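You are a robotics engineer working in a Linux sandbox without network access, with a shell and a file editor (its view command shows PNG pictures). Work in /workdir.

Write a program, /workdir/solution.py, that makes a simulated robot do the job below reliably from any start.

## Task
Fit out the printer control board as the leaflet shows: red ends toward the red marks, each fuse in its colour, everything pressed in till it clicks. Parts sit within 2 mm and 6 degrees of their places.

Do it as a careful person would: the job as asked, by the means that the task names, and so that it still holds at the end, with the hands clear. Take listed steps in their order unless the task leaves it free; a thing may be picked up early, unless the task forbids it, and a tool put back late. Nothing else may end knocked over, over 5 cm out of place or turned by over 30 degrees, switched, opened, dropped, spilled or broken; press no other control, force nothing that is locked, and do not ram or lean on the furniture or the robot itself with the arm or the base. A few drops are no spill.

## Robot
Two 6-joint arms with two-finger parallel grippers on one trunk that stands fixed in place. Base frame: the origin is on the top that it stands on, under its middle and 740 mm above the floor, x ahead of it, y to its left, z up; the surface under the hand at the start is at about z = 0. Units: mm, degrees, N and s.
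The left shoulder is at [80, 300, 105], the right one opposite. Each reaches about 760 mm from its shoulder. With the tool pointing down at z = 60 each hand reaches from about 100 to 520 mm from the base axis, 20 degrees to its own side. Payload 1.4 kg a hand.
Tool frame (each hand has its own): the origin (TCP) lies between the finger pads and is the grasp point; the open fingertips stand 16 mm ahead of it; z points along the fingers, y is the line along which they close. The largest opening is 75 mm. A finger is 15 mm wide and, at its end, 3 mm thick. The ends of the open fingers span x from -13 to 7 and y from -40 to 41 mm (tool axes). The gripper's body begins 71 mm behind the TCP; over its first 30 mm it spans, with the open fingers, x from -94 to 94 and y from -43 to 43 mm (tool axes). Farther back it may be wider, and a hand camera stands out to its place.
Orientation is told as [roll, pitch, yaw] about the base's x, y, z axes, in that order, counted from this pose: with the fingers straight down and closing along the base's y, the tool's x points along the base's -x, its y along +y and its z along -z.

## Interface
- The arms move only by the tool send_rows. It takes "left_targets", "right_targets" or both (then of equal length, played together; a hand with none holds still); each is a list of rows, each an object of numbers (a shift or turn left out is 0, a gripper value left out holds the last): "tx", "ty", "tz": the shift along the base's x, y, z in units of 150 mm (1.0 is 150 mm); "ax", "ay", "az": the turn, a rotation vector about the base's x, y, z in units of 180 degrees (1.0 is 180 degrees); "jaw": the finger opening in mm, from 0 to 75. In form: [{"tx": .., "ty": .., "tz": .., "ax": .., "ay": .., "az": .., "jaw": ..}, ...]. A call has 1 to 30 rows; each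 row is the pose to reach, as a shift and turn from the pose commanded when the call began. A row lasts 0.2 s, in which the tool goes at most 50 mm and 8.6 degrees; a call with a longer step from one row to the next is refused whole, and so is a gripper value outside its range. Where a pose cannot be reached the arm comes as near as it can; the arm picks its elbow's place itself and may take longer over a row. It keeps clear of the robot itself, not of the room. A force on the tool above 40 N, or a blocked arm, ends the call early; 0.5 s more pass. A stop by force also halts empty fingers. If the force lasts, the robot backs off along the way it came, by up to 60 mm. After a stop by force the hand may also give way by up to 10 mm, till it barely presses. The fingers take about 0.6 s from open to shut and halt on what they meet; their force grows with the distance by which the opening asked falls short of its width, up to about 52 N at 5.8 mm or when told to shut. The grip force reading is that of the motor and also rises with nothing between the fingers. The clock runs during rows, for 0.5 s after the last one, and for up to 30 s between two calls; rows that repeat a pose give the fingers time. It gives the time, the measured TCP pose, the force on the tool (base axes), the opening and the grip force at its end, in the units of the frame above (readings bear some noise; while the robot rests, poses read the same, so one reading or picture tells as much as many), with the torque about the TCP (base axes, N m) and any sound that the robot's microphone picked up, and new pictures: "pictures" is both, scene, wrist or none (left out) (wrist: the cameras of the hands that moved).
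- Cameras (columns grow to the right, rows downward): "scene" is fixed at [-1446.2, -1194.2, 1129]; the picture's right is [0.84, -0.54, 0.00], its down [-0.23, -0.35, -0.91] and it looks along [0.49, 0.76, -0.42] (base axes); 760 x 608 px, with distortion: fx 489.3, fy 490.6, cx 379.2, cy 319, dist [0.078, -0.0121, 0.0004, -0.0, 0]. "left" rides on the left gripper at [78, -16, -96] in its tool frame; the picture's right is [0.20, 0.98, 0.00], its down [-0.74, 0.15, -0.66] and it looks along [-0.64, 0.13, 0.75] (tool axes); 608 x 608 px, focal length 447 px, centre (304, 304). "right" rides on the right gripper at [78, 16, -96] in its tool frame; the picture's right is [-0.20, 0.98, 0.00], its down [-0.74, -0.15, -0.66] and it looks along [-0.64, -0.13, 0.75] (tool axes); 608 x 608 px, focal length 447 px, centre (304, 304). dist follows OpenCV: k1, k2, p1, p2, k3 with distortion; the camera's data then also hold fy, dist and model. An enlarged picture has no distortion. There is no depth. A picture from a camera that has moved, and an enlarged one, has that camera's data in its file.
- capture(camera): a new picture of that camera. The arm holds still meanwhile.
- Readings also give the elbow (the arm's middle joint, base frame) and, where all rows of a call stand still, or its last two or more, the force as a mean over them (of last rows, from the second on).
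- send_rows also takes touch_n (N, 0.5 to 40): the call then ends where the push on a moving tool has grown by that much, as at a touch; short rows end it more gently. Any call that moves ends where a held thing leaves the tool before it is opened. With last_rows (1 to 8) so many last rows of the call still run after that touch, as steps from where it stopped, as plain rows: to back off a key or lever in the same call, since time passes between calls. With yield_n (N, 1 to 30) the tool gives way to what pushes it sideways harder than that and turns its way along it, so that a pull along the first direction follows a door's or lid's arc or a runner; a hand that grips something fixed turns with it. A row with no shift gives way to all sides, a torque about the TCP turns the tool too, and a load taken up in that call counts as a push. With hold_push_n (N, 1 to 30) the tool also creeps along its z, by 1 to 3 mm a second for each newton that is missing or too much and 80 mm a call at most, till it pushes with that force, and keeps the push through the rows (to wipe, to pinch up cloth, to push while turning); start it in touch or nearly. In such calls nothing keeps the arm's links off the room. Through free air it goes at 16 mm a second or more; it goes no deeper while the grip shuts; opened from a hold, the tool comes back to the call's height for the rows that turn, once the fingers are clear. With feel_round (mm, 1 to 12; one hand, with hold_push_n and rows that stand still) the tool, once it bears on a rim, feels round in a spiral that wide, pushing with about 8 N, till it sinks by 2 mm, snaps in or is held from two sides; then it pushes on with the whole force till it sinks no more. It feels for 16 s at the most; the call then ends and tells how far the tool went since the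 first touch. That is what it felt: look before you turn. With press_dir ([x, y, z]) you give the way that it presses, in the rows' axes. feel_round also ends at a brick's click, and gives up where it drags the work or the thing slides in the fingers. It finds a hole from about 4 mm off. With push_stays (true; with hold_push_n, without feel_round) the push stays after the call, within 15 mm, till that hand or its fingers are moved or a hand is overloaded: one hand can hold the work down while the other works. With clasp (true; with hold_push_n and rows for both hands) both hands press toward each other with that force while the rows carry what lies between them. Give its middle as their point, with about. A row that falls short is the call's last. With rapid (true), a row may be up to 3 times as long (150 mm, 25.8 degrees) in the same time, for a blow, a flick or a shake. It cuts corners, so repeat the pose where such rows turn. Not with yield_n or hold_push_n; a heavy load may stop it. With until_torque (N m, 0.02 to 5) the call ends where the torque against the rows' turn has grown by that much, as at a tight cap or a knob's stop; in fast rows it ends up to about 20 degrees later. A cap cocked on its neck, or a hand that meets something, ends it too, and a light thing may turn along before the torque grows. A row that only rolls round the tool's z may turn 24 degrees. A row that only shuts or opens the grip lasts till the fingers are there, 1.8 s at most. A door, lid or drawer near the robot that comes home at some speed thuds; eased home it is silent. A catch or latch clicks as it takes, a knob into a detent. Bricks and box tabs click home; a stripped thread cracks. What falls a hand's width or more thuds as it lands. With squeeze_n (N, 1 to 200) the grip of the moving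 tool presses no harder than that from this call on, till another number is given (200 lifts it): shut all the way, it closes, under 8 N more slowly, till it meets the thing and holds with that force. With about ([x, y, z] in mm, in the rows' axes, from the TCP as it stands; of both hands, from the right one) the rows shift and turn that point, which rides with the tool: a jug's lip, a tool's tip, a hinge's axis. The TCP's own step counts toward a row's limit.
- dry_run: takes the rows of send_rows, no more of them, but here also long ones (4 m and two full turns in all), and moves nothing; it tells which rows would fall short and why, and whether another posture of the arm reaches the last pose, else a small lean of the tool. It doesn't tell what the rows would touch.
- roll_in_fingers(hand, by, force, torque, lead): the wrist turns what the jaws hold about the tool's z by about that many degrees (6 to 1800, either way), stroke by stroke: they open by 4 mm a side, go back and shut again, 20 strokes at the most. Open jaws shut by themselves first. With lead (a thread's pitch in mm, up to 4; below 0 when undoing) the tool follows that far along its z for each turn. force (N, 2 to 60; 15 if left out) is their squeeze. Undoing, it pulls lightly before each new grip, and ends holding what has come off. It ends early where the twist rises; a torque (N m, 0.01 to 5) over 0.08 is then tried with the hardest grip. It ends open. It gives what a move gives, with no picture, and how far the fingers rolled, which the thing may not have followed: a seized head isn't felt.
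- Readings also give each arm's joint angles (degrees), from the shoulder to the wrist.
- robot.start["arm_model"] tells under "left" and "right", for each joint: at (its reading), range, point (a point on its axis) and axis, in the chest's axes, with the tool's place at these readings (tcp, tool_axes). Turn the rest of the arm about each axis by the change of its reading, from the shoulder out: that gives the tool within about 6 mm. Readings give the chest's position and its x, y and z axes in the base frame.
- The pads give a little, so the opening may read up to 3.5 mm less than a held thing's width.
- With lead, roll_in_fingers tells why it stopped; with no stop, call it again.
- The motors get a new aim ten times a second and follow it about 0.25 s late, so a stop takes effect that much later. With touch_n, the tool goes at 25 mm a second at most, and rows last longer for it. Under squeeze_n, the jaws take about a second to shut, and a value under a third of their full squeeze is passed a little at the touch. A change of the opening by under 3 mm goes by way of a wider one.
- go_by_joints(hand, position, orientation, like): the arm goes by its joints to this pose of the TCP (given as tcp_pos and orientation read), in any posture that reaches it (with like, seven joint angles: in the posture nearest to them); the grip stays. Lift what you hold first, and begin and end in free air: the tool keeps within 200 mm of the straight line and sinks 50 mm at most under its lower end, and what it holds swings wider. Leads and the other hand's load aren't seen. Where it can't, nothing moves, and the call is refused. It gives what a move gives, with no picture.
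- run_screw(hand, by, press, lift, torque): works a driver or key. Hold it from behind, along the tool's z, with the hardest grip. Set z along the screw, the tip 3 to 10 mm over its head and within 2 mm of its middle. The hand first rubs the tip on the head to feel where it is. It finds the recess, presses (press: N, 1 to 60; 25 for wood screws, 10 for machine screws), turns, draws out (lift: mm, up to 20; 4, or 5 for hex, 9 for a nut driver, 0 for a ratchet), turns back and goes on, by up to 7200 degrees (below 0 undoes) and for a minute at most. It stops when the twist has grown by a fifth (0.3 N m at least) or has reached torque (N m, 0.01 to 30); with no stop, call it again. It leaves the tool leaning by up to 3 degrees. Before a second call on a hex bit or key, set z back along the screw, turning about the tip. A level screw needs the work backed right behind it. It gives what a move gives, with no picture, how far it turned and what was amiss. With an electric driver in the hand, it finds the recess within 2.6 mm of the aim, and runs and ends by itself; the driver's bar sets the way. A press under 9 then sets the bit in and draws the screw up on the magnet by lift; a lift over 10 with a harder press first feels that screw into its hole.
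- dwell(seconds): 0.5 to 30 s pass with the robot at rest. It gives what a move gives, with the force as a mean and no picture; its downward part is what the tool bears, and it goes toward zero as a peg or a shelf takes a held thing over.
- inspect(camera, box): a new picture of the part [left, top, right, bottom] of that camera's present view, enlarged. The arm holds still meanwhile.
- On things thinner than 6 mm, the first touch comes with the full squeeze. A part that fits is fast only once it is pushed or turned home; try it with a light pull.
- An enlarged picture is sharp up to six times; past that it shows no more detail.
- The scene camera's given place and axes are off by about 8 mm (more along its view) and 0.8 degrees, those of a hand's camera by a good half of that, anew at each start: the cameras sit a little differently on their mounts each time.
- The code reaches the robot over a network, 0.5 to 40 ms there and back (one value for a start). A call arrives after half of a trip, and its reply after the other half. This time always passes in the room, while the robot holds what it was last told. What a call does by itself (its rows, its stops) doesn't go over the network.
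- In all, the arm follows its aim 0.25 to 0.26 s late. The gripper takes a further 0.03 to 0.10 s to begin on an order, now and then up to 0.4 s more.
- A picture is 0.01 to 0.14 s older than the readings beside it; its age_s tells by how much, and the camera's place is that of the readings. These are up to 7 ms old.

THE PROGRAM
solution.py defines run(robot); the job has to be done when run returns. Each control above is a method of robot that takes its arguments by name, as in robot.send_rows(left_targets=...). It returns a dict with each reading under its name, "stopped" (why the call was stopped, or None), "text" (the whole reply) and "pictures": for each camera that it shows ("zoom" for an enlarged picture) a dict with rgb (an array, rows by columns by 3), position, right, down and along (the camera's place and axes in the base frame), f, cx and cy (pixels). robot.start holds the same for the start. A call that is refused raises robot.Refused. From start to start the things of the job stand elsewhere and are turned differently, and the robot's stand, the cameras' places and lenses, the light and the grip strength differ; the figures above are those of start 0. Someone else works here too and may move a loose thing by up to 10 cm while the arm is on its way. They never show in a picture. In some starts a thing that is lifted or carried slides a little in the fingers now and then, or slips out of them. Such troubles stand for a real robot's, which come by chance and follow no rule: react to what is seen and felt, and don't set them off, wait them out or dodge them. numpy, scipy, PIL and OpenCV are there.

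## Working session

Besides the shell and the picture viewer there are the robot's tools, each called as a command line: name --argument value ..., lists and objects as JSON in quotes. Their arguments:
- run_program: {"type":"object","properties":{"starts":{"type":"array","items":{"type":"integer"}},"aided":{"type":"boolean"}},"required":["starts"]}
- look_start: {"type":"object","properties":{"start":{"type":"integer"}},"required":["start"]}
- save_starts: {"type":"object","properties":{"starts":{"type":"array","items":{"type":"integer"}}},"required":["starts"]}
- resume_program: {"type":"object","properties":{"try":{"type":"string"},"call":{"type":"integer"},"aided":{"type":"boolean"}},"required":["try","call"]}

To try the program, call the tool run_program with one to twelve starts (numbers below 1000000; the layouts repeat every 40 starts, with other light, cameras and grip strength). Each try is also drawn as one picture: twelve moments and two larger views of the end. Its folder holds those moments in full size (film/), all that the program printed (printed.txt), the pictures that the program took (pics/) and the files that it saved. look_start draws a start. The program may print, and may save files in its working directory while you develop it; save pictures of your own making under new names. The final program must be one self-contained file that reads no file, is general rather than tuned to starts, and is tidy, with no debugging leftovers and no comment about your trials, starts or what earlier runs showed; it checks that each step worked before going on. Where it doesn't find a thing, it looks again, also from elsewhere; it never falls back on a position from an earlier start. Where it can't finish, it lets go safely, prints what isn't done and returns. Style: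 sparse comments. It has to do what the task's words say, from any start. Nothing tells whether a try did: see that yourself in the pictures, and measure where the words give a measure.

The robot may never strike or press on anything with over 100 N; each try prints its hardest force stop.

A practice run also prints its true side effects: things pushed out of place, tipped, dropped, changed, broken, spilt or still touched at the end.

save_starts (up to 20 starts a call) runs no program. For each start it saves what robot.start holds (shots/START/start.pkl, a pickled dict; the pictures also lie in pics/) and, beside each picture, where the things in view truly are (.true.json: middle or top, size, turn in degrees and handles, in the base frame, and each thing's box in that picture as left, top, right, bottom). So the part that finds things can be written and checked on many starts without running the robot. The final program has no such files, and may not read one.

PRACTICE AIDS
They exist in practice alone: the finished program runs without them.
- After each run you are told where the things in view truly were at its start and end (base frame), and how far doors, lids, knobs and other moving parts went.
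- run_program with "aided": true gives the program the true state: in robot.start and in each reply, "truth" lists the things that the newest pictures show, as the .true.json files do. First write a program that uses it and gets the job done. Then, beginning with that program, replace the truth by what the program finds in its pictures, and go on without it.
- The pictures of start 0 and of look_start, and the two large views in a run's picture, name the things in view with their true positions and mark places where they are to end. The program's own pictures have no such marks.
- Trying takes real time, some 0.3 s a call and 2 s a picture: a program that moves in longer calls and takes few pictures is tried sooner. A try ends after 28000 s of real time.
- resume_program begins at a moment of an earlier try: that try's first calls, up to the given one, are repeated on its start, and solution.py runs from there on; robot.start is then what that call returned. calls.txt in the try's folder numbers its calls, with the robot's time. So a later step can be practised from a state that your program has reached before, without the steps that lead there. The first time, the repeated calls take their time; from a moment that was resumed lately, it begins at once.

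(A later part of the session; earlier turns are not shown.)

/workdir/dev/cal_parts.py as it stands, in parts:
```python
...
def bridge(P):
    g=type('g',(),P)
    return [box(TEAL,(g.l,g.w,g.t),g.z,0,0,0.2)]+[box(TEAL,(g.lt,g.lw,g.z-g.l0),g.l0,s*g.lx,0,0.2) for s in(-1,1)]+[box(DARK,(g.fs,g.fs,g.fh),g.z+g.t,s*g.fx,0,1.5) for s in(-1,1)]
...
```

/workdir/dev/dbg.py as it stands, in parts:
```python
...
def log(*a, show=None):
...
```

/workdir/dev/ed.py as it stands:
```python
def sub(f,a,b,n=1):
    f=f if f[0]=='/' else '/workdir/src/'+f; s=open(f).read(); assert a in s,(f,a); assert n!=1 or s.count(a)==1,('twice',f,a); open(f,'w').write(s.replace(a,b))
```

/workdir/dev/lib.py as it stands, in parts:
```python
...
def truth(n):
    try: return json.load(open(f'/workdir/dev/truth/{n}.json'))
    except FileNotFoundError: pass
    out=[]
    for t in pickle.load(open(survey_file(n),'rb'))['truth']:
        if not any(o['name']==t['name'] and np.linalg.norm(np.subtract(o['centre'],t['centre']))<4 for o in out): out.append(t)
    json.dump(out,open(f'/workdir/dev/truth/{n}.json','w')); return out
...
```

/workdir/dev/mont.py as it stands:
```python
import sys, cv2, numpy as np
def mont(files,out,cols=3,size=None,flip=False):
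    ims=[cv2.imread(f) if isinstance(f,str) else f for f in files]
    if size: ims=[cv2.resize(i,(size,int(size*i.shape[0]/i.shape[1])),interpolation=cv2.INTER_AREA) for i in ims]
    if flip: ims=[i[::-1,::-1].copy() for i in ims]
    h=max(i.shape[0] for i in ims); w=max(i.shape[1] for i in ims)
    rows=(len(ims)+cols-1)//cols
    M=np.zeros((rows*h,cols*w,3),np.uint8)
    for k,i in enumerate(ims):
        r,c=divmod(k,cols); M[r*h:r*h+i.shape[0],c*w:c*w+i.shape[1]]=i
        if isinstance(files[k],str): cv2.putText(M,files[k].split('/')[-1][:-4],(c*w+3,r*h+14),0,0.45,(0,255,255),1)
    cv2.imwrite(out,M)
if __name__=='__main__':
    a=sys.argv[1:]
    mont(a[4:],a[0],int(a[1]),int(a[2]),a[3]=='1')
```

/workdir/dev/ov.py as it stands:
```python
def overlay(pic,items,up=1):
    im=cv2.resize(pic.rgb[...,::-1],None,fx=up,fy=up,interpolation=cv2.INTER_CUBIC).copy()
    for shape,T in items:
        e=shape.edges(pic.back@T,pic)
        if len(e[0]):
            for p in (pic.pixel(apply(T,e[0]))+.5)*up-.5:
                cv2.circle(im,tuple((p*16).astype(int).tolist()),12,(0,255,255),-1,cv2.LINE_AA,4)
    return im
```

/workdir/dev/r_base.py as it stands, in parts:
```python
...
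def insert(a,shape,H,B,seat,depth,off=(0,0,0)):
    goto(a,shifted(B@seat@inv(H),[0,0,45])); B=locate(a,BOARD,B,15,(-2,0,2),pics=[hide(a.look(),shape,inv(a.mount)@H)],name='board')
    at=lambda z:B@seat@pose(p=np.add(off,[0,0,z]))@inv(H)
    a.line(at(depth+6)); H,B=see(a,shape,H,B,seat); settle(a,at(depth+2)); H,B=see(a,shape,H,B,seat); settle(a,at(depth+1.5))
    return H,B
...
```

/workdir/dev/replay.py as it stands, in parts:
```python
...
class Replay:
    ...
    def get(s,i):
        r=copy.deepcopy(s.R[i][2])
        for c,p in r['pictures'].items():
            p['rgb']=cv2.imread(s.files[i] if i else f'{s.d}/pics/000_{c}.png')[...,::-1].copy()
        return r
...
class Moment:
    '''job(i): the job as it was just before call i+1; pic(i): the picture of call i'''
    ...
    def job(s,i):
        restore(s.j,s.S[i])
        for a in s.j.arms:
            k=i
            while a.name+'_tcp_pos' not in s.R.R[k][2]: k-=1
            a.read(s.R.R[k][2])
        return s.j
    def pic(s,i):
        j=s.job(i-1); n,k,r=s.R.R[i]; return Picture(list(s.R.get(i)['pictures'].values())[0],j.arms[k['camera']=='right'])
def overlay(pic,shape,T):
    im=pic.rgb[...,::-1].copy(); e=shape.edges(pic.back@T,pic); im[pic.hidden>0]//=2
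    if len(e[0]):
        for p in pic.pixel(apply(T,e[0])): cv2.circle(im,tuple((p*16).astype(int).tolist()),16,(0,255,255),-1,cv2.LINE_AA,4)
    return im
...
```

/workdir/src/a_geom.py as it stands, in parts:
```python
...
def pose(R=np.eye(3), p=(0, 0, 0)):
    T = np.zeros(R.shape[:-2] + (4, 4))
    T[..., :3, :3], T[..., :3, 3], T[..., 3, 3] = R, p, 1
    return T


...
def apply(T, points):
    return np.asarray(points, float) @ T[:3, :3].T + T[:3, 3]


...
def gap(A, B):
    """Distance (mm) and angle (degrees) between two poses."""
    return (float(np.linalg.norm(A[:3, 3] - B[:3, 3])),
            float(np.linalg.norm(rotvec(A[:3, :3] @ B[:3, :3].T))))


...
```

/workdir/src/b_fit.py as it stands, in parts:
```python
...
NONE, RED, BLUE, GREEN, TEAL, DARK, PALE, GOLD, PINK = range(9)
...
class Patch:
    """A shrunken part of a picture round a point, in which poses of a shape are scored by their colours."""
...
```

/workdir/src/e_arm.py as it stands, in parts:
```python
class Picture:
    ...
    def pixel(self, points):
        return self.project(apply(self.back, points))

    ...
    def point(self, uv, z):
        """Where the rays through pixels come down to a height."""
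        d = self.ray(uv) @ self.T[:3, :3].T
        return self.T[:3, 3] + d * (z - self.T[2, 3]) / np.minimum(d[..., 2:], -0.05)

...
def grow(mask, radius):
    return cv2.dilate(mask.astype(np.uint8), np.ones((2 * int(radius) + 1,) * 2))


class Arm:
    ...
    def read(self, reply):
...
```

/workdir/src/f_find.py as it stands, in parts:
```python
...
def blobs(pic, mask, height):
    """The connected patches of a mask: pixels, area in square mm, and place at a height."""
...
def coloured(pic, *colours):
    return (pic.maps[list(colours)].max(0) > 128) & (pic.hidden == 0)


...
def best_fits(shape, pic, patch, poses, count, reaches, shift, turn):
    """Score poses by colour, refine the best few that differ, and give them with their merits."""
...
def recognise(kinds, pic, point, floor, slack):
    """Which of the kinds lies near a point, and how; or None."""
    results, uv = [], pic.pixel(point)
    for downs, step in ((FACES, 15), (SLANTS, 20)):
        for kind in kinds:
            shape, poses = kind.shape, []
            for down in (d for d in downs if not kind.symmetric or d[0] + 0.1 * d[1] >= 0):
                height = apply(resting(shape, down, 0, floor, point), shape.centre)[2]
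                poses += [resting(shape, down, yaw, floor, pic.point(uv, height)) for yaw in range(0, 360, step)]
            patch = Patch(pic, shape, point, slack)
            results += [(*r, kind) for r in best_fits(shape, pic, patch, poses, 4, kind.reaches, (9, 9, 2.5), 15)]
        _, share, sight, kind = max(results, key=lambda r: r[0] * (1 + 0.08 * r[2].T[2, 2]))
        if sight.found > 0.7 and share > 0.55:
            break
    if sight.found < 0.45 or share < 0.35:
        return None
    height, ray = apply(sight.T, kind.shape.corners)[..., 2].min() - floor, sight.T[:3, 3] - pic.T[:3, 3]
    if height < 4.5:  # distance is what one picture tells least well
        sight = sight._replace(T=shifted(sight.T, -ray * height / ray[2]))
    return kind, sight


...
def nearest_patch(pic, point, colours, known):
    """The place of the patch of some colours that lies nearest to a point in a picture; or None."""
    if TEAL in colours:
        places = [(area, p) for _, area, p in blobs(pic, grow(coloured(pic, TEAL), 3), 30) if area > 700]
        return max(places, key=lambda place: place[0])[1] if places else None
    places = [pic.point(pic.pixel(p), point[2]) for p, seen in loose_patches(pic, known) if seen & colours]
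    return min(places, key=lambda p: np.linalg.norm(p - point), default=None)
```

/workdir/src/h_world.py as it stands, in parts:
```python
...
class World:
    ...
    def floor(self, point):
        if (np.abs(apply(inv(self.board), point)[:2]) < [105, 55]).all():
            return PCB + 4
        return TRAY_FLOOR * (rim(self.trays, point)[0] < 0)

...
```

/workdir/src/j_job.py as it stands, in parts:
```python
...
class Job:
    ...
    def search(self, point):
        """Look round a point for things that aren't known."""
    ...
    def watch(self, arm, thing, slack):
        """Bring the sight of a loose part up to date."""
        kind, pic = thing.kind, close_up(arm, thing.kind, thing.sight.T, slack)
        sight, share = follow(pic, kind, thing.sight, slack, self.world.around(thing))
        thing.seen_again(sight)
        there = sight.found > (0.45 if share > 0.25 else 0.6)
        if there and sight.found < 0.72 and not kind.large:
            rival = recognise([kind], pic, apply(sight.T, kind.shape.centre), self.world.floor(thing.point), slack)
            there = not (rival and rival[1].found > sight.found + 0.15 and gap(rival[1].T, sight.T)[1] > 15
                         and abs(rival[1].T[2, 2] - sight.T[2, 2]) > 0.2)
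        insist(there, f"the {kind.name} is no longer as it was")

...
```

```bash
cd /workdir; grep -n "bridge" runs/042_start147/log.txt | head -12 | cut -c1-170; cd runs/042_start147; ls o04[89]*; python /workdir/dev/mont.py /tmp/m.png 3 500 0 $(ls o04[89]*follow.jpg | tail -3) o0493_hold.jpg o0499_hold.jpg o0620_follow.jpg
```

```text
17:75 t162 c34 recognise [ 351. -266.2 30. ] (fan bridge 0.58)
18:77 t168 c35 recognise [ 355.8 -186.4 30. ] (fan bridge 0.84)
19:77 t168 c35 identified [ 353.9 -152.7 29.2] (fan bridge [-0. 0. 1.] -89.96 0.84)
279:480 t650 c87 PICK fan bridge [ 353.9 -152.7 29.2] right 6 44 0.26 [ 0. 0.4 -0.9]
280:482 t653 c88 follow fan bridge [-2.6 -1. -3.8 0.2 0.5 0.4] 0.52 0.31 0.52
281:484 t655 c88 follow fan bridge [-0.8 0.2 0.3 -0.3 -0.4 -0.2] 0.52 0.50 0.52
282:489 t659 c88 follow fan bridge [-0. 0.1 -0.1 0.1 -0.1 -0.2] 0.50 0.75 0.50
284:490 t661 c88 grasp fan bridge 43.40 44 [-0. 0.3 -0.4 -0.1 -0.2 0. ]
285:493 t662 c88 hold fan bridge 43.40 [-0.6 -0. -0.1 -0.1 -0.3 0.1] 0.58
287:495 t666 c89 hold fan bridge 43.40 [-0.6 0. -0.4 0.3 -0.6 -0.2] 0.55
289:499 t670 c90 hold fan bridge 43.40 [ 0.3 -0.1 0.5 -0.2 0.5 0.2] 0.60
294:507 t692 c90 hold fan bridge 43.40 [ 0. 0. 0.2 0.2 0.1 -0.2] 0.54
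o0480_board.jpg
o0480_confirm.jpg
o0482_follow.jpg
o0484_follow.jpg
o0489_follow.jpg
o0493_hold.jpg
o0495_hold.jpg
o0496_board.jpg
o0499_board.jpg
o0499_hold.jpg
```

View /tmp/m.png

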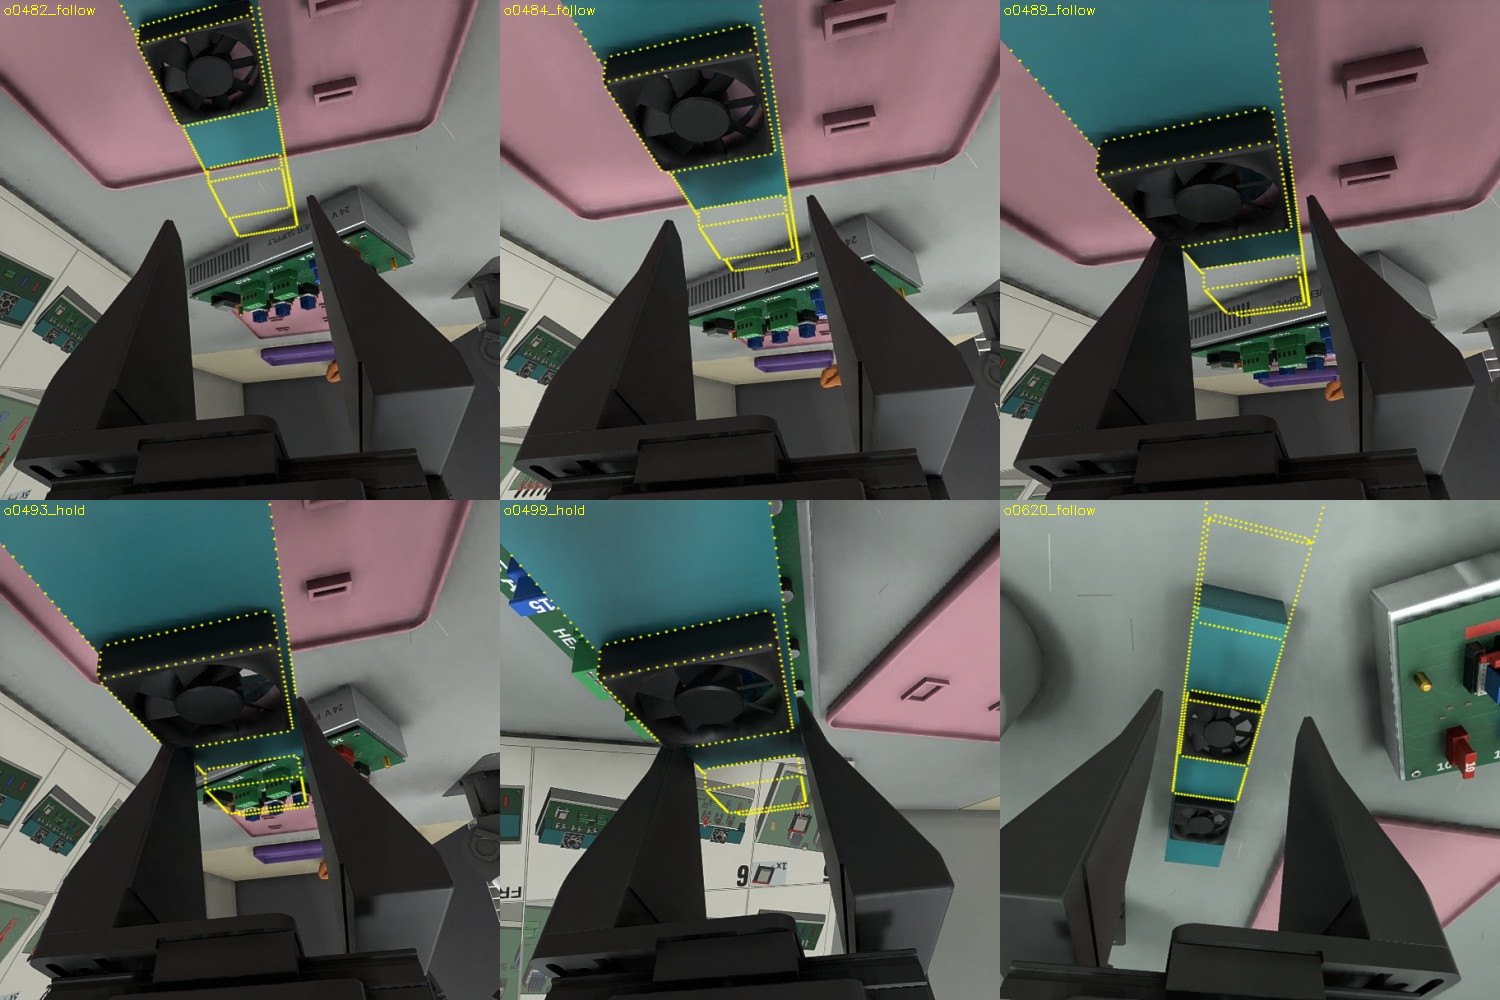

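```bash
cd /workdir; cat > dev/an_bridge.py <<'EOF'
import glob,re,json,sys,numpy as np
for g in sys.argv[1:]:
  for d in sorted(glob.glob('/workdir/runs/'+g)):
    n=int(d.split('start')[1])%40
    t=[t for t in json.load(open(f'/workdir/dev/truth/{n}.json')) if t['name']=='fan bridge']
    L=open(d+'/log.txt').read().split('\n')
    out=[]
    for l in L:
        if m:=re.search(r'^(\d+).*recognise.*bridge ([\d.]+)',l): out.append(m[1]+':'+m[2])
        if m:=re.search(r'identified \[(.*?)\] \(fan bridge \[(.*?)\]',l):
            p=np.array(m[1].split(),float); out.append(str((p-t[0]['centre']).round(0) if t else p)+' up['+m[2]+']')
        if m:=re.search(r'(follow|hold) fan bridge.*\] ([\d.]+)',l): out.append(m[1][0]+m[2])
        if 'STEP' in l and out and out[-1][0]=='h': break
    print(d[-12:],*out)
EOF
python dev/an_bridge.py '038*' '04[012]*'; cd runs/042_start147; ls pics | sed -n 40,70p | tr '\n' ' '; sed -n 1,235p /workdir/src/b_fit.py
```

```text
/038_start40 153:0.96 [-10.  -5.   8.] up[-0. 0. 1.] f0.97 f0.91 f0.93 h0.90
/038_start42 120:0.70 123:0.96 [ 6. -3. -1.] up[-0. 0. 1.] f0.90 f0.92 f0.92 h0.92
/038_start52 139:0.89 [-12.  -7.   8.] up[0. 0. 1.] 463:0.84 [-9. -7.  7.] up[0. 0. 1.] 555:0.85 [-9. -7.  7.] up[0. 0. 1.] f0.90 f0.92 f0.90 h0.88
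/038_start55 75:0.73 78:0.84 [-9. 12.  2.] up[ 0. -0. 1.] f0.91 f0.90 f0.07 593:0.74 595:0.66 598:0.93 [1. 4. 8.] up[ 0.1 -1. 0. ] f0.95 f0.97 f0.93 h0.93
/038_start63 75:0.47 78:0.93 [ 7. -2.  7.] up[ 0. -0. 1.] f0.34 492:0.95 [ 8. -2.  7.] up[0. 0. 1.] f0.33 504:0.95 [ 7. -1.  7.] up[-0. -0. 1.] f0.33 516:0.96 [ 8. -3.  7.] up[ 0. -0. 1.] f0.28 528:0.96 [ 7. -3.  8.] up[ 0. -0. 1.] f0.33 540:0.93 [ 8. -1.  8.] up[-0. -0. 1.] f0.33 552:0.94 [ 8. -3.  8.] up[0. 0. 1.] f0.29 564:0.96 [ 8. -2.  8.] up[ 0. -0. 1.] f0.53 f0.52 f0.47 h0.77
/038_start66 75:0.84 [ 7. -3.  0.] up[-0. 0. 1.] f0.98 f0.92 f0.75 h0.83
/038_start71 107:0.49 109:0.83 [17.  2. -1.] up[0. 0. 1.] f0.98 f0.97 f0.91 h0.93
/038_start74 79:0.78 [ 9. -8.  2.] up[-0. -0. 1.] f0.90 f0.91 f0.90 h0.86
040_start103 76:0.88 [ 3. -5.  7.] up[0. 0. 1.] f0.96 f0.98 f0.90 h0.90
040_start104 74:0.91 [ -3. -15.   1.] up[ 0. -0. 1.] f0.92 f0.92 f0.88 h0.80
/040_start83 108:0.87 [-1.  1.  3.] up[-0. -0. 1.] f0.91 f0.91 f0.90 h0.87
/040_start86 76:0.83 [ 6. -6.  0.] up[0. 0. 1.]
/040_start92 108:0.95 [-10.  -7.   7.] up[0. 0. 1.] f0.97 f0.93 f0.90 h0.89
/040_start93 76:0.65 78:0.86 [-6.  3.  5.] up[-0. -0. 1.] f0.90 f0.90 f0.81 h0.86
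/040_start94 76:0.78 [ 5. -5.  1.] up[-0. -0. 1.] 303:0.56 305:0.83 [ 6. -4. -0.] up[0. 0. 1.] f0.93 f0.96 f0.97 h0.97
/040_start95 74:0.54 77:0.89 [-10.   9.   2.] up[ 0.1 -0. 1. ] f0.91 f0.92 f0.89 h0.79
041_start121 76:0.69 78:0.95 [ -7. -17.   6.] up[-0. -0. 1.] f0.96 f0.90 f0.89 h0.85
041_start125 77:0.93 [ 4. -9. -2.] up[-0. 0. 1.] f0.97 f0.97 f0.88 h0.88
041_start126 76:0.78 [ 6. -5.  0.] up[ 0. -0. 1.] f0.90 f0.89 f0.88 h0.84
041_start127 76:0.94 [-8. -8.  6.] up[0. 0. 1.] f0.96 f0.90 f0.90 h0.88
041_start128 76:0.66 [18. 75.  2.] up[ 0. -0. 1.]
041_start130 76:0.94 [ 4. 12.  1.] up[ 0. -0. 1.] f0.92 f0.90 f0.93 h0.79
041_start131 76:0.58 78:0.86 [ -7. -19.   7.] up[-0. -0. 1.] f0.93 f0.90 f0.90 h0.86
041_start132 75:0.93 [-2.  0.  6.] up[-0. 0. 1.] f0.94 f0.93 f0.90 h0.89
041_start136 76:0.48 78:0.77 [-6. -8. -2.] up[-0. 0. 1.] f0.93 f0.90 f0.89 h0.88
041_start137 137:0.92 [ -9. -11.   7.] up[-0. 0. 1.] f0.91 f0.90 f0.82 h0.81
041_start138 122:0.90 [-19. -24.   0.] up[ 0. -0. 1.] 524:0.86 [-20. -24.   0.] up[-0. -0. 1.] f0.93 f0.95 f0.96 h0.96
041_start139 75:0.73 77:0.76 [-3. -7.  5.] up[0. 0. 1.] f0.93 f0.90 f0.88 h0.86
042_start140 75:0.73 78:0.97 [-10. -13.  -2.] up[-0. -0. 1.] f0.96 f0.91 f0.87 h0.88
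042_start141 75:0.91 [-2.  4.  2.] up[ 0. -0. 1.] f0.94 f0.92 f0.94 h0.84
042_start142 75:0.96 [-1. -1.  0.] up[-0. 0. 1.] f0.93 f0.90 f0.96 h0.86
042_start145 75:0.97 [ -8. -10.   2.] up[-0. -0. 1.] f0.95 f0.92 f0.88 h0.86
042_start147 75:0.58 77:0.84 [ 4. 80.  1.] up[-0. 0. 1.] f0.52 f0.52 f0.50 h0.58
042_start148 76:0.83 [-3. -0.  6.] up[-0. 0. 1.] f0.92 f0.93 f0.96 h0.92
042_start149 77:0.89 [-6. -5.  6.] up[0. 0. 1.] f0.93 f0.92 f0.88 h0.85
042_start150 76:0.76 [-76. -57.  12.] up[-0.1 -0.1 1. ] f0.67 f0.59 440:0.90 [ -9. -11.   6.] up[-0. 0. 1.] f0.90 f0.92 f0.90 h0.87
042_start152 75:0.58 77:0.72 79:0.83 [ 1. -7.  8.] up[0. 0. 1.] 81:0.45 84:0.89 [15. -3. -1.] up[0. 0. 1.] 472:0.74 475:0.77 [14. -3. -1.] up[0. 0. 1.] f0.90 f0.87 f0.77 h0.83
042_start153 77:0.82 [ -6. -16.   6.] up[-0. -0. 1.] f0.92 f0.92 f0.92 h0.91
042_start155 76:0.95 [ 8. -4.  6.] up[ 0. -0. 1.] f0.91 f0.97 f0.89 h0.79
042_start157 76:0.71 78:0.86 [6. 4. 0.] up[-0. -0. 1.] f0.90 f0.95 f0.91 h0.90
044_right.png 046_right.json 046_right.png 050_right.json 050_right.png 052_right.json 052_right.png 057_left.json 057_left.png 061_left.json 061_left.png 064_left.json 064_left.png 067_left.json 067_left.png 070_left.json 070_left.png 072_left.json 072_left.png 076_right.json 076_right.png 080_right.json 080_right.png 083_right.json 083_right.png 085_right.json 085_right.png 088_right.json 088_right.png 090_right.json 090_right.png 

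# ---------------------------------------------------------------- fitting box models to pictures

NONE, RED, BLUE, GREEN, TEAL, DARK, PALE, GOLD, PINK = range(9)
SIGNS = np.array(list(itertools.product((-1.0, 1.0), repeat=3)))


def box(colour, size, z0, x=0.0, y=0.0, bevel=0.0):
    return (x, y, z0 + size[2] / 2, size[0] / 2, size[1] / 2, size[2] / 2, colour, bevel)


class Shape:
    """A rigid thing made of coloured boxes, with sample points along its edges."""

    def __init__(self, boxes, step):
        self.boxes = b = np.array(boxes, float)
        self.mid, self.half, self.colour = b[:, :3], b[:, 3:6], b[:, 6].astype(int)
        self.corners = self.mid[:, None] + self.half[:, None] * SIGNS
        self.low, self.high = self.corners.min((0, 1)), self.corners.max((0, 1))
        self.centre = (self.low + self.high) / 2
        self.radius = float(np.linalg.norm(self.corners - self.centre, axis=2).max())
        rows = []
        for k, (mid, half) in enumerate(zip(self.mid, self.half)):
            for a in range(3):
                n = max(int(2 * half[a] / step - 0.3), 0)
                e, e1, e2 = np.roll(np.eye(3), -a, 0)
                for s1, s2, i in itertools.product((-1, 1), (-1, 1), range(n)):
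                    p = mid + half * (s1 * e1 + s2 * e2 + e * (2 * (i + 1) / (n + 1) - 1))
                    rows.append([*p, *e, *(s1 * e1), *(s2 * e2), k, b[k, 7]])
        rows = np.array(rows)
        self.point, self.along, self.n1, self.n2 = (rows[:, i:i + 3] for i in (0, 3, 6, 9))
        self.owner, self.bevel = rows[:, 12].astype(int), rows[:, 13]

    def cast(self, eye, points):
        """First box, face and distance on the rays from eye through points."""
        d = unit(points - eye).astype(np.float32).T
        d[d == 0] = 1e-9
        mid = (self.mid - eye).astype(np.float32).T[:, None] / d[..., None]
        half = self.half.astype(np.float32).T[:, None] / np.abs(d)[..., None]
        near = mid - half
        t = near.max(0)
        t[(t > (mid + half).min(0)) | (t < 0)] = np.inf
        first, n = t.argmin(1), np.arange(len(points))
        return np.where(np.isfinite(t[n, first]), first, -1), near[:, n, first].argmax(0), t[n, first]

    def edges(self, T, pic):
        """The edge samples in view when T poses the shape in the camera: place, axes and both colours."""
        eye = inv(T)[:3, 3]
        v = eye - self.point
        f1, f2 = (v * self.n1).sum(1) > 0, (v * self.n2).sum(1) > 0
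        i = np.flatnonzero((f1 | f2) & pic.sees(pic.project(apply(T, self.point))))
        v, outline, diagonal = v[i], (f1 ^ f2)[i], self.n1[i] + self.n2[i]
        out = unit(np.cross(self.along[i], v))
        out *= np.sign((out * diagonal).sum(1) + 1e-9)[:, None]
        dist = np.linalg.norm(v, axis=1)
        b_in, f_in, t_in = self.cast(eye, self.point[i] - 0.12 * out)
        b_out, f_out, t_out = self.cast(eye, self.point[i] + 0.12 * out)
        c_in, c_out = self.colour[b_in], np.where(b_out < 0, NONE, self.colour[b_out])
        ok = (b_in == self.owner[i]) & (np.abs(t_in - dist) < 1.0) & (t_out > dist - 1.0)
        ok &= ~((c_in == c_out) & (f_in == f_out) & (t_out < dist + 1.0)) & (c_in != NONE)
        points = self.point[i] + self.bevel[i, None] * (np.where(outline[:, None], out, diagonal * 0.707) - diagonal)
        return [a[ok] for a in (points, self.along[i], out, c_in, c_out)]

    def draw(self, T, project, size):
        """Picture of the shape's colours when T poses it in the camera."""
        image = np.zeros((size, size), np.uint8)
        uv = np.round(project(apply(T, self.corners)) * 16).clip(-1e6, 1e6).astype(np.int32)
        d = inv(T)[:3, 3] - self.mid
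        between = self.mid[:, None] - self.mid[None]
        apart = np.abs(between) > self.half[:, None] + self.half[None] - 0.15
        ahead = np.sign(between) * np.sign(d)[None] * (np.abs(d) > self.half)[None] > 0
        covers = (apart & ahead).any(2) & ~(apart & ~ahead & ahead.transpose(1, 0, 2)).any(2)
        covers &= ~covers.T
        below = covers.sum(1) - ranks(np.linalg.norm(d, axis=1))
        for _ in self.mid:
            k = int(below.argmin())
            below -= covers[:, k]
            below[k] = np.inf
            cv2.fillConvexPoly(image, cv2.convexHull(uv[k]), int(self.colour[k]) or PINK + 1, 8, 4)
        return image


def ranks(values):
    return np.argsort(np.argsort(values)) / len(values)


def ramp(x, a, b):
    return np.clip((x - a) / (b - a), 0, 1)


def colour_maps(rgb):
    """How well each pixel fits each colour, from 0 to 255."""
    h, s, v = cv2.split(cv2.cvtColor(rgb / 255, cv2.COLOR_RGB2HSV))
    lit = ramp(v * s, 0.04, 0.10)

    def hue(mid, width, pale, rich):
        off = np.abs(h - mid)
        return ramp(np.minimum(off, 360 - off), width + 8, width) * ramp(s, pale, rich) * lit

    maps = {NONE: 0 * h, RED: hue(2, 7, 0.35, 0.50), BLUE: hue(223, 14, 0.25, 0.42), GREEN: hue(136, 24, 0.16, 0.30),
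            TEAL: hue(188, 14, 0.18, 0.32), GOLD: hue(36, 14, 0.45, 0.60)}
    maps[PINK] = hue(343, 12, 0.10, 0.17) * (1 - maps[RED])
    plain = 1 - np.max(list(maps.values()), 0)
    maps[DARK], maps[PALE] = ramp(v, 0.42, 0.28) * plain, ramp(v, 0.25, 0.40) * plain
    return np.array([(255 * maps[c]).astype(np.uint8) for c in sorted(maps)])


def sample(image, uv):
    uv = uv.astype(np.float32)
    return cv2.remap(image, uv[..., 0], uv[..., 1], cv2.INTER_LINEAR, borderMode=cv2.BORDER_REPLICATE)


def match_edges(edges, T, pic, reach, fine):
    """Search across each edge for its place in the picture: by colour, or finely by contrast too."""
    if not fine:
        edges = [a[edges[3] != edges[4]] for a in edges]
    points, along, out, c_in, c_out = edges
    if len(points) < 8:
        return None
    uv = pic.project(apply(T, points))
    along = unit(pic.project(apply(T, points + 0.1 * along)) - uv)
    normal = along[:, ::-1] * [1, -1]
    normal *= np.sign(((pic.project(apply(T, points + 0.1 * out)) - uv) * normal).sum(1))[:, None]
    n, w = 8, 3
    pitch = max(reach / n, 0.4 if fine else 0.6)
    line = uv[:, None] + (np.arange(-n - w, n + w + 1) * pitch)[:, None] * normal[:, None]
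    line = line.clip(0, pic.size - 1)
    stack = pic.maps.reshape(-1, pic.size)
    p_in, p_out = (sample(stack, line + c[:, None, None] * [0, pic.size]) / 255 for c in (c_in, c_out))
    p_out = np.where((c_out == NONE)[:, None], 1 - p_in, p_out)

    def sides(a):
        c = np.cumsum(np.concatenate([a[:, :1] * 0, a], 1), 1)
        return (c[:, w:-w - 1] - c[:, :-2 * w - 1]) / w, (c[:, 2 * w + 1:] - c[:, w + 1:-w]) / w

    before, after = sides(p_in - p_out)
    curve = score = (before - after) / 2
    if fine:
        rgb = sum(sample(pic.smooth, line + k * along[:, None]) for k in (-1.5, 0, 1.5)) / 3
        k, end = max(1, int(round(0.8 / pitch))), line.shape[1] - w
        curve = np.linalg.norm(rgb[:, w + k:end + k] - rgb[:, w - k:end - k], axis=2)
        likely = np.where((c_in == c_out)[:, None], 0.5 * np.minimum(*sides(p_in)), ramp(score, -0.05, 0.25))
        metal = (c_in == PALE) & (c_out == NONE)
        likely[metal] = np.maximum(likely[metal], 0.5)
        peak = np.zeros(curve.shape, bool)
        peak[:, 1:-1] = (curve[:, 1:-1] >= curve[:, :-2]) & (curve[:, 1:-1] > curve[:, 2:])
        score = peak * likely * curve / (curve + 25) * (curve > 6)
    rows = np.arange(len(points))
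    best = (score * (1 - 0.5 * (np.arange(-n, n + 1) / n) ** 2))[:, 1:-1].argmax(1) + 1
    a, b, c = (curve[rows, best + k] for k in (-1, 0, 1))
    offset = (best - n + np.clip(0.5 * (c - a) / np.maximum(2 * b - a - c, 1e-6), -0.5, 0.5)) * pitch
    weight = score[rows, best]
    return points, normal, uv + offset[:, None] * normal, weight * (weight > (0.08 if fine else 0.2)), c_in != c_out


def offset(T, other, centre):
    """Shift of the centre and turn that lead from T to other, in T's axes."""
    d = inv(T) @ other
    return np.r_[apply(d, centre) - centre, rotvec(d[:3, :3])]


def fit(shape, T, pics, reaches, prior, spread):
    """Refine a shape's pose in pictures; prior and spread are the pose expected and its covariance.

    Edges are sought within each of the reaches (mm), the last two times finely. Gives the pose,
    its covariance, and the share of the edges that were found."""
    found, known = 0.0, np.linalg.inv(spread)
    info = known
    for step, reach in enumerate(reaches):
        left = len(reaches) - step
        if step == 0 or left in (2, 4):
            edges = [shape.edges(pic.back @ T, pic) for pic in pics]
        matches = []
        for pic, seen in zip(pics, edges):
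            local = pic.back @ T
            pixels = max(reach * pic.f / max(apply(local, shape.centre)[2], 60.0), 2.5)
            match = match_edges(seen, local, pic, pixels, left <= 2)
            if match:
                matches.append((pic, pic.back, pixels, *match))
        if not matches:
            return T, spread, 0.0
        for cut in (0.8, 0.5, 0.35, 0.3):
            info, pull, hits, total = known.copy(), known @ offset(T, prior, shape.centre), 0, 5
            for pic, back, pixels, points, normal, target, weight, strong in matches:
                local = back @ T
                p = apply(local, points)
                r = ((target - pic.project(p)) * normal).sum(1)
                g = np.c_[normal, -(normal * p[:, :2]).sum(1) / p[:, 2]] * (pic.f / p[:, 2:]) @ local[:3, :3]
                J = np.c_[g, np.radians(np.cross(points - shape.centre, g))]
                w = weight / (1 + (r / (cut * pixels)) ** 2) ** 2 / (0.5 + (0.3 * pixels) ** 2) * 0.25
                info += J.T @ (J * w[:, None])
                pull += J.T @ (w * r)
                hits += ((weight > 0) & (np.abs(r) < 0.45 * pixels) & strong).sum()
                total += strong.sum()
            found, x = hits / total, np.linalg.solve(info, pull)
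            T = T @ shifted(turned(np.eye(4), rot(x[3:]), shape.centre), x[:3])
    return T, np.linalg.inv(info), found


class Patch:
    """A shrunken part of a picture round a point, in which poses of a shape are scored by their colours."""
    GAIN = {RED: 2.0, BLUE: 1.5, GREEN: 1.0, TEAL: 1.0, DARK: 0.7, PALE: 0.15, GOLD: 0.5}

    def __init__(self, pic, shape, point, slack):
        self.pic, self.shape, self.back, self.T = pic, shape, pic.back, pic.T
        p = apply(self.back, point)
        self.middle = pic.project(p)
        self.side = 56 if shape.radius < 50 else 130
        reach = shape.radius * (1.1 if shape.radius < 50 else 1.35)
        self.scale = self.side / (2 * reach * pic.f / max(p[2], 60))
        self.pitch = 2 * reach / self.side
        self.slack = int(np.ceil(slack / self.pitch))
        size = self.side + 2 * self.slack
        M = np.c_[np.eye(2) * self.scale, (size - 1) / 2 - self.middle * self.scale]

        def shrink(a):
            blur = 2 * int(0.5 / self.scale) + 1
            return cv2.warpAffine(cv2.blur(a, (blur, blur)), M, (size, size)).astype(np.float32) / 255

        self.seen = shrink(255 * (pic.hidden == 0).astype(np.uint8))
        self.gain = {c: (shrink(pic.maps[c]) * (self.GAIN[c] + 0.8) - 0.8) * self.seen
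                     for c in set(shape.colour) & set(self.GAIN)}

    def slide(self, T):
        """Best shift of the posed shape across the view: score, its share of the most possible, pose."""
        pic, side = self.pic, self.side
        image = self.shape.draw(self.back @ T, lambda p: (pic.project(p) - self.middle) * self.scale + (side - 1) / 2,
                                side)
        masks = {c: (image == c).astype(np.float32) for c in self.gain}
        total = sum(cv2.matchTemplate(self.gain[c], masks[c], cv2.TM_CCORR) for c in masks)
        v, u = np.unravel_index(total.argmax(), total.shape)
        most = sum(self.GAIN[c] * (self.seen[v:v + side, u:u + side] * masks[c]).sum() for c in masks)
        R = turn_onto(pic.ray(self.middle), pic.ray(self.middle + (np.array([u, v]) - self.slack) / self.scale))
        return total[v, u] * self.pitch ** 2, total[v, u] / (most + 1.0), self.T @ pose(R) @ self.back @ T
```

```bash
cd /workdir; cat > dev/t_bridge.py <<'EOF'
import os
from replay import *
import lib
os.makedirs('/tmp/h2',exist_ok=True); os.chdir('/tmp/h2')
ims=[]
for g in sys.argv[1:]:
  for d in sorted(glob.glob('/workdir/runs/'+g)):
    M=Moment(os.path.basename(d)); out=[]; n=int(d.split('start')[1])%40
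    t=[t for t in truth(n) if t['name']=='fan bridge'][0]
    for l in open(d+'/log.txt'):
        if 'PICK' in l: break
        if m:=re.search(r'^(\d+).*recognise \[(.*?)\] .*bridge ([\d.]+)',l):
            i=int(m[1]); pic=M.pic(i); j=M.job(i-1); p=np.array(m[2].split(),float); kind=j.kinds[-1]; t0=time.time()
            r=recognise([kind],pic,p,j.world.floor(p),45)
            if r:
                e=np.linalg.norm((apply(r[1].T,kind.shape.centre)-t['centre'])[:2])
                out.append('%d:%s>%.2f/%.0f%s'%(i,m[3],r[1].found,e,'!' if e>35 else ''))
                if e>35 or r[1].found<0.7 or os.environ.get('ALL'):
                    im=overlay(pic,kind.shape,r[1].T); cv2.circle(im,tuple(pic.pixel(p).astype(int).tolist()),6,(0,0,255),-1); f='/tmp/h2/b%d_%d.jpg'%(int(d.split('start')[1]),i); cv2.imwrite(f,im); ims.append(f)
            else: out.append('%d:None'%i)
    print(os.path.basename(d),*out,flush=True)
print(*ims)
EOF
cd dev; OMP_NUM_THREADS=1 python t_bridge.py 041_start128 042_start147 042_start150 042_start152 041_start136 041_start131; cd /tmp/h2; python /workdir/dev/mont.py /tmp/m.png 4 400 0 b1*.jpg
```

```text
041_start128 76:0.66>0.66/77!
042_start147 75:0.58>0.58/7 77:0.84>0.84/80!
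042_start150 76:0.76>0.77/95!
042_start152 75:0.58>0.58/6 77:0.72>0.72/5 79:0.83>0.83/7 81:None 84:0.89>0.89/15
041_start136 76:0.48>0.48/9 78:0.77>0.77/10
041_start131 76:0.58>0.59/12 78:0.86>0.86/21
/tmp/h2/b128_76.jpg /tmp/h2/b147_75.jpg /tmp/h2/b147_77.jpg /tmp/h2/b150_76.jpg /tmp/h2/b152_75.jpg /tmp/h2/b136_76.jpg /tmp/h2/b131_76.jpg
```

View /tmp/m.png

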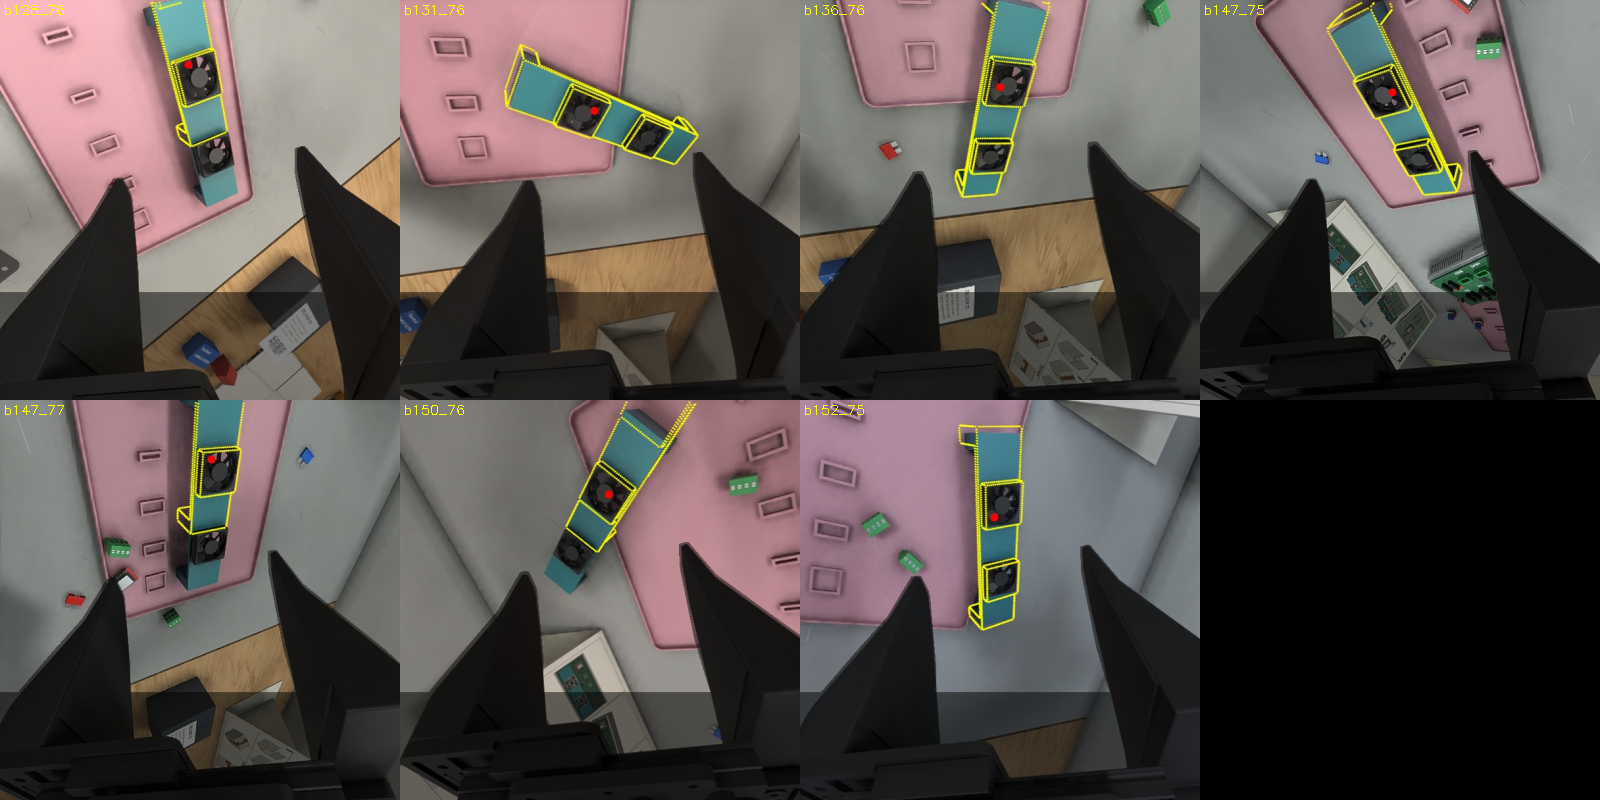

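```bash
cd /workdir; cat > /tmp/e1.py <<'EOF'
import sys; sys.path.insert(0,'/workdir/dev')
from ed import sub
sub('f_find.py','''        places = [(area, p) for _, area, p in blobs(pic, grow(coloured(pic, TEAL), 3), 30) if area > 700]
        return max(places, key=lambda place: place[0])[1] if places else None
''','''        masks = [mask for mask, area, p in blobs(pic, coloured(pic, TEAL), 30) if area > 400 and np.linalg.norm(p - point) < 200]
        if not masks:
            return None
        return np.percentile(pic.point(np.argwhere(np.any(masks, 0))[:, ::-1], 30), (1, 99), axis=0).mean(0)
''')
sub('f_find.py','''    if sight.found < 0.45 or share < 0.35:
        return None
    height,''','''    if kind.large:  # its two fans look alike
        results = []
        for T in (sight.T @ pose(p=80 * s * X) for s in (-1, 0, 1)):
            patch = Patch(pic, kind.shape, apply(T, kind.shape.centre), 10)
            merit, *rest = best_fits(kind.shape, pic, patch, [T], 1, kind.reaches, (9, 9, 2.5), 5)[0]
            results.append((merit / patch.scale ** 2, *rest))
        _, share, sight = max(results, key=lambda r: r[0])
    if sight.found < 0.45 or share < 0.35:
        return None
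    height,''')
sub('j_job.py','''        if there and sight.found < 0.72 and not kind.large:
            rival = recognise([kind], pic, apply(sight.T, kind.shape.centre), self.world.floor(thing.point), slack)
            there = not (rival and rival[1].found > sight.found + 0.15 and gap(rival[1].T, sight.T)[1] > 15
                         and abs(rival[1].T[2, 2] - sight.T[2, 2]) > 0.2)
''','''        if there and sight.found < 0.72:
            rival = recognise([kind], pic, thing.point, self.world.floor(thing.point), slack)
            if rival and rival[1].found > sight.found + 0.15:
                far, turn = gap(rival[1].T, sight.T)
                there = far < 45 and (turn < 15 or abs(rival[1].T[2, 2] - sight.T[2, 2]) < 0.2)
''')
sub('/workdir/dev/t_bridge.py','''            r=recognise(''','''            if os.environ.get('NP','1')=='1': p=nearest_patch(pic,p,{TEAL},[])
            r=recognise(''')
EOF
python /tmp/e1.py; cd dev; (OMP_NUM_THREADS=1 python t_bridge.py '038_*' '04[012]_*' > /tmp/o1 2>&1 & NP=0 OMP_NUM_THREADS=1 python t_bridge.py '038_*' '04[012]_*' > /tmp/o2 2>&1; wait); paste <(cut -c1-75 /tmp/o1 | awk '{printf "%-76s\n",$0}') <(cut -d' ' -f2- /tmp/o2 | cut -c1-70)
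```

```text
038_start40 153:0.96>0.94/11                                                	153:0.96>0.95/11
038_start42 120:0.70>0.77/4 123:0.96>0.94/7                                 	120:0.70>0.76/4 123:0.96>0.94/7
038_start52 139:0.89>0.87/12                                                	139:0.89>0.88/13
038_start55 75:0.73>0.96/12 78:0.84>0.83/15                                 	75:0.73>0.73/12 78:0.84>0.83/15
038_start63 75:0.47>0.85/10 78:0.93>0.93/7                                  	75:0.47>0.55/10 78:0.93>0.93/7
038_start66 75:0.84>0.84/8                                                  	75:0.84>0.84/8
038_start71 107:0.49>0.76/17 109:0.83>0.84/17                               	107:0.49>0.50/4 109:0.83>0.83/17
038_start74 79:0.78>0.81/12                                                 	79:0.78>0.79/13
040_start103 76:0.88>0.87/5                                                 	76:0.88>0.88/5
040_start104 74:0.91>0.90/16                                                	74:0.91>0.91/15
040_start83 108:0.87>0.86/1                                                 	108:0.87>0.87/1
040_start86 76:0.83>0.92/8                                                  	76:0.83>0.85/8
040_start92 108:0.95>0.95/11                                                	108:0.95>0.95/11
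040_start93 76:0.65>0.88/4 78:0.86>0.87/6                                   	76:0.65>0.87/1 78:0.86>0.85/6
040_start94 76:0.78>0.85/9                                                  	76:0.78>0.82/8
040_start95 74:0.54>0.98/12 77:0.89>0.90/13                                 	74:0.54>0.58/16 77:0.89>0.91/13
041_start121 76:0.69>0.87/14 78:0.95>0.94/19                                	76:0.69>0.85/14 78:0.95>0.95/19
041_start125 77:0.93>0.96/11                                                	77:0.93>0.96/9
041_start126 76:0.78>0.89/8                                                 	76:0.78>0.81/8
041_start127 76:0.94>0.95/12                                                	76:0.94>0.94/12
041_start128 76:0.66>0.71/3                                                 	76:0.66>0.76/3
041_start130 76:0.94>0.94/13                                                	76:0.94>0.93/13
041_start131 76:0.58>0.89/15 78:0.86>0.87/21                                	76:0.58>0.89/14 78:0.86>0.87/21
041_start132 75:0.93>0.93/2                                                 	75:0.93>0.93/2
041_start136 76:0.48>0.91/9 78:0.77>0.88/10                                 	76:0.48>0.55/9 78:0.77>0.85/10
041_start137 137:0.92>0.91/15                                               	137:0.92>0.92/14
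041_start138 122:0.90>0.91/31                                               	122:0.90>0.91/31
041_start139 75:0.73>0.79/4 77:0.76>0.85/9                                  	75:0.73>0.73/5 77:0.76>0.88/9
042_start140 75:0.73>0.79/18 78:0.97>0.97/16                                	75:0.73>0.80/18 78:0.97>0.98/16
042_start141 75:0.91>0.92/5                                                 	75:0.91>0.92/5
042_start142 75:0.96>0.95/1                                                 	75:0.96>0.95/1
042_start145 75:0.97>0.96/15                                                	75:0.97>0.95/12
042_start147 75:0.58>0.93/2 77:0.84>0.86/4                                  	75:0.58>0.74/5 77:0.84>0.84/4
042_start148 76:0.83>0.83/4                                                 	76:0.83>0.83/3
042_start149 77:0.89>0.89/8                                                 	77:0.89>0.89/8
042_start150 76:0.76>0.83/15                                                	76:0.76>0.91/18
042_start152 75:0.58>0.90/1 77:0.72>0.86/3 79:0.83>0.80/7 81:0.45>0.89/12 8 	75:0.58>0.66/5 77:0.72>0.75/4 79:0.83>0.84/7 81:None 84:0.89>0.90/15
042_start153 77:0.82>0.85/17                                                	77:0.82>0.85/17
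042_start155 76:0.95>0.94/11                                                	76:0.95>0.93/11
042_start157 76:0.71>0.85/6 78:0.86>0.86/5                                  	76:0.71>0.76/8 78:0.86>0.86/7
                                                                            	/tmp/h2/b71_107.jpg /tmp/h2/b95_74.jpg /tmp/h2/b136_76.jpg /tmp/h2/b15
```

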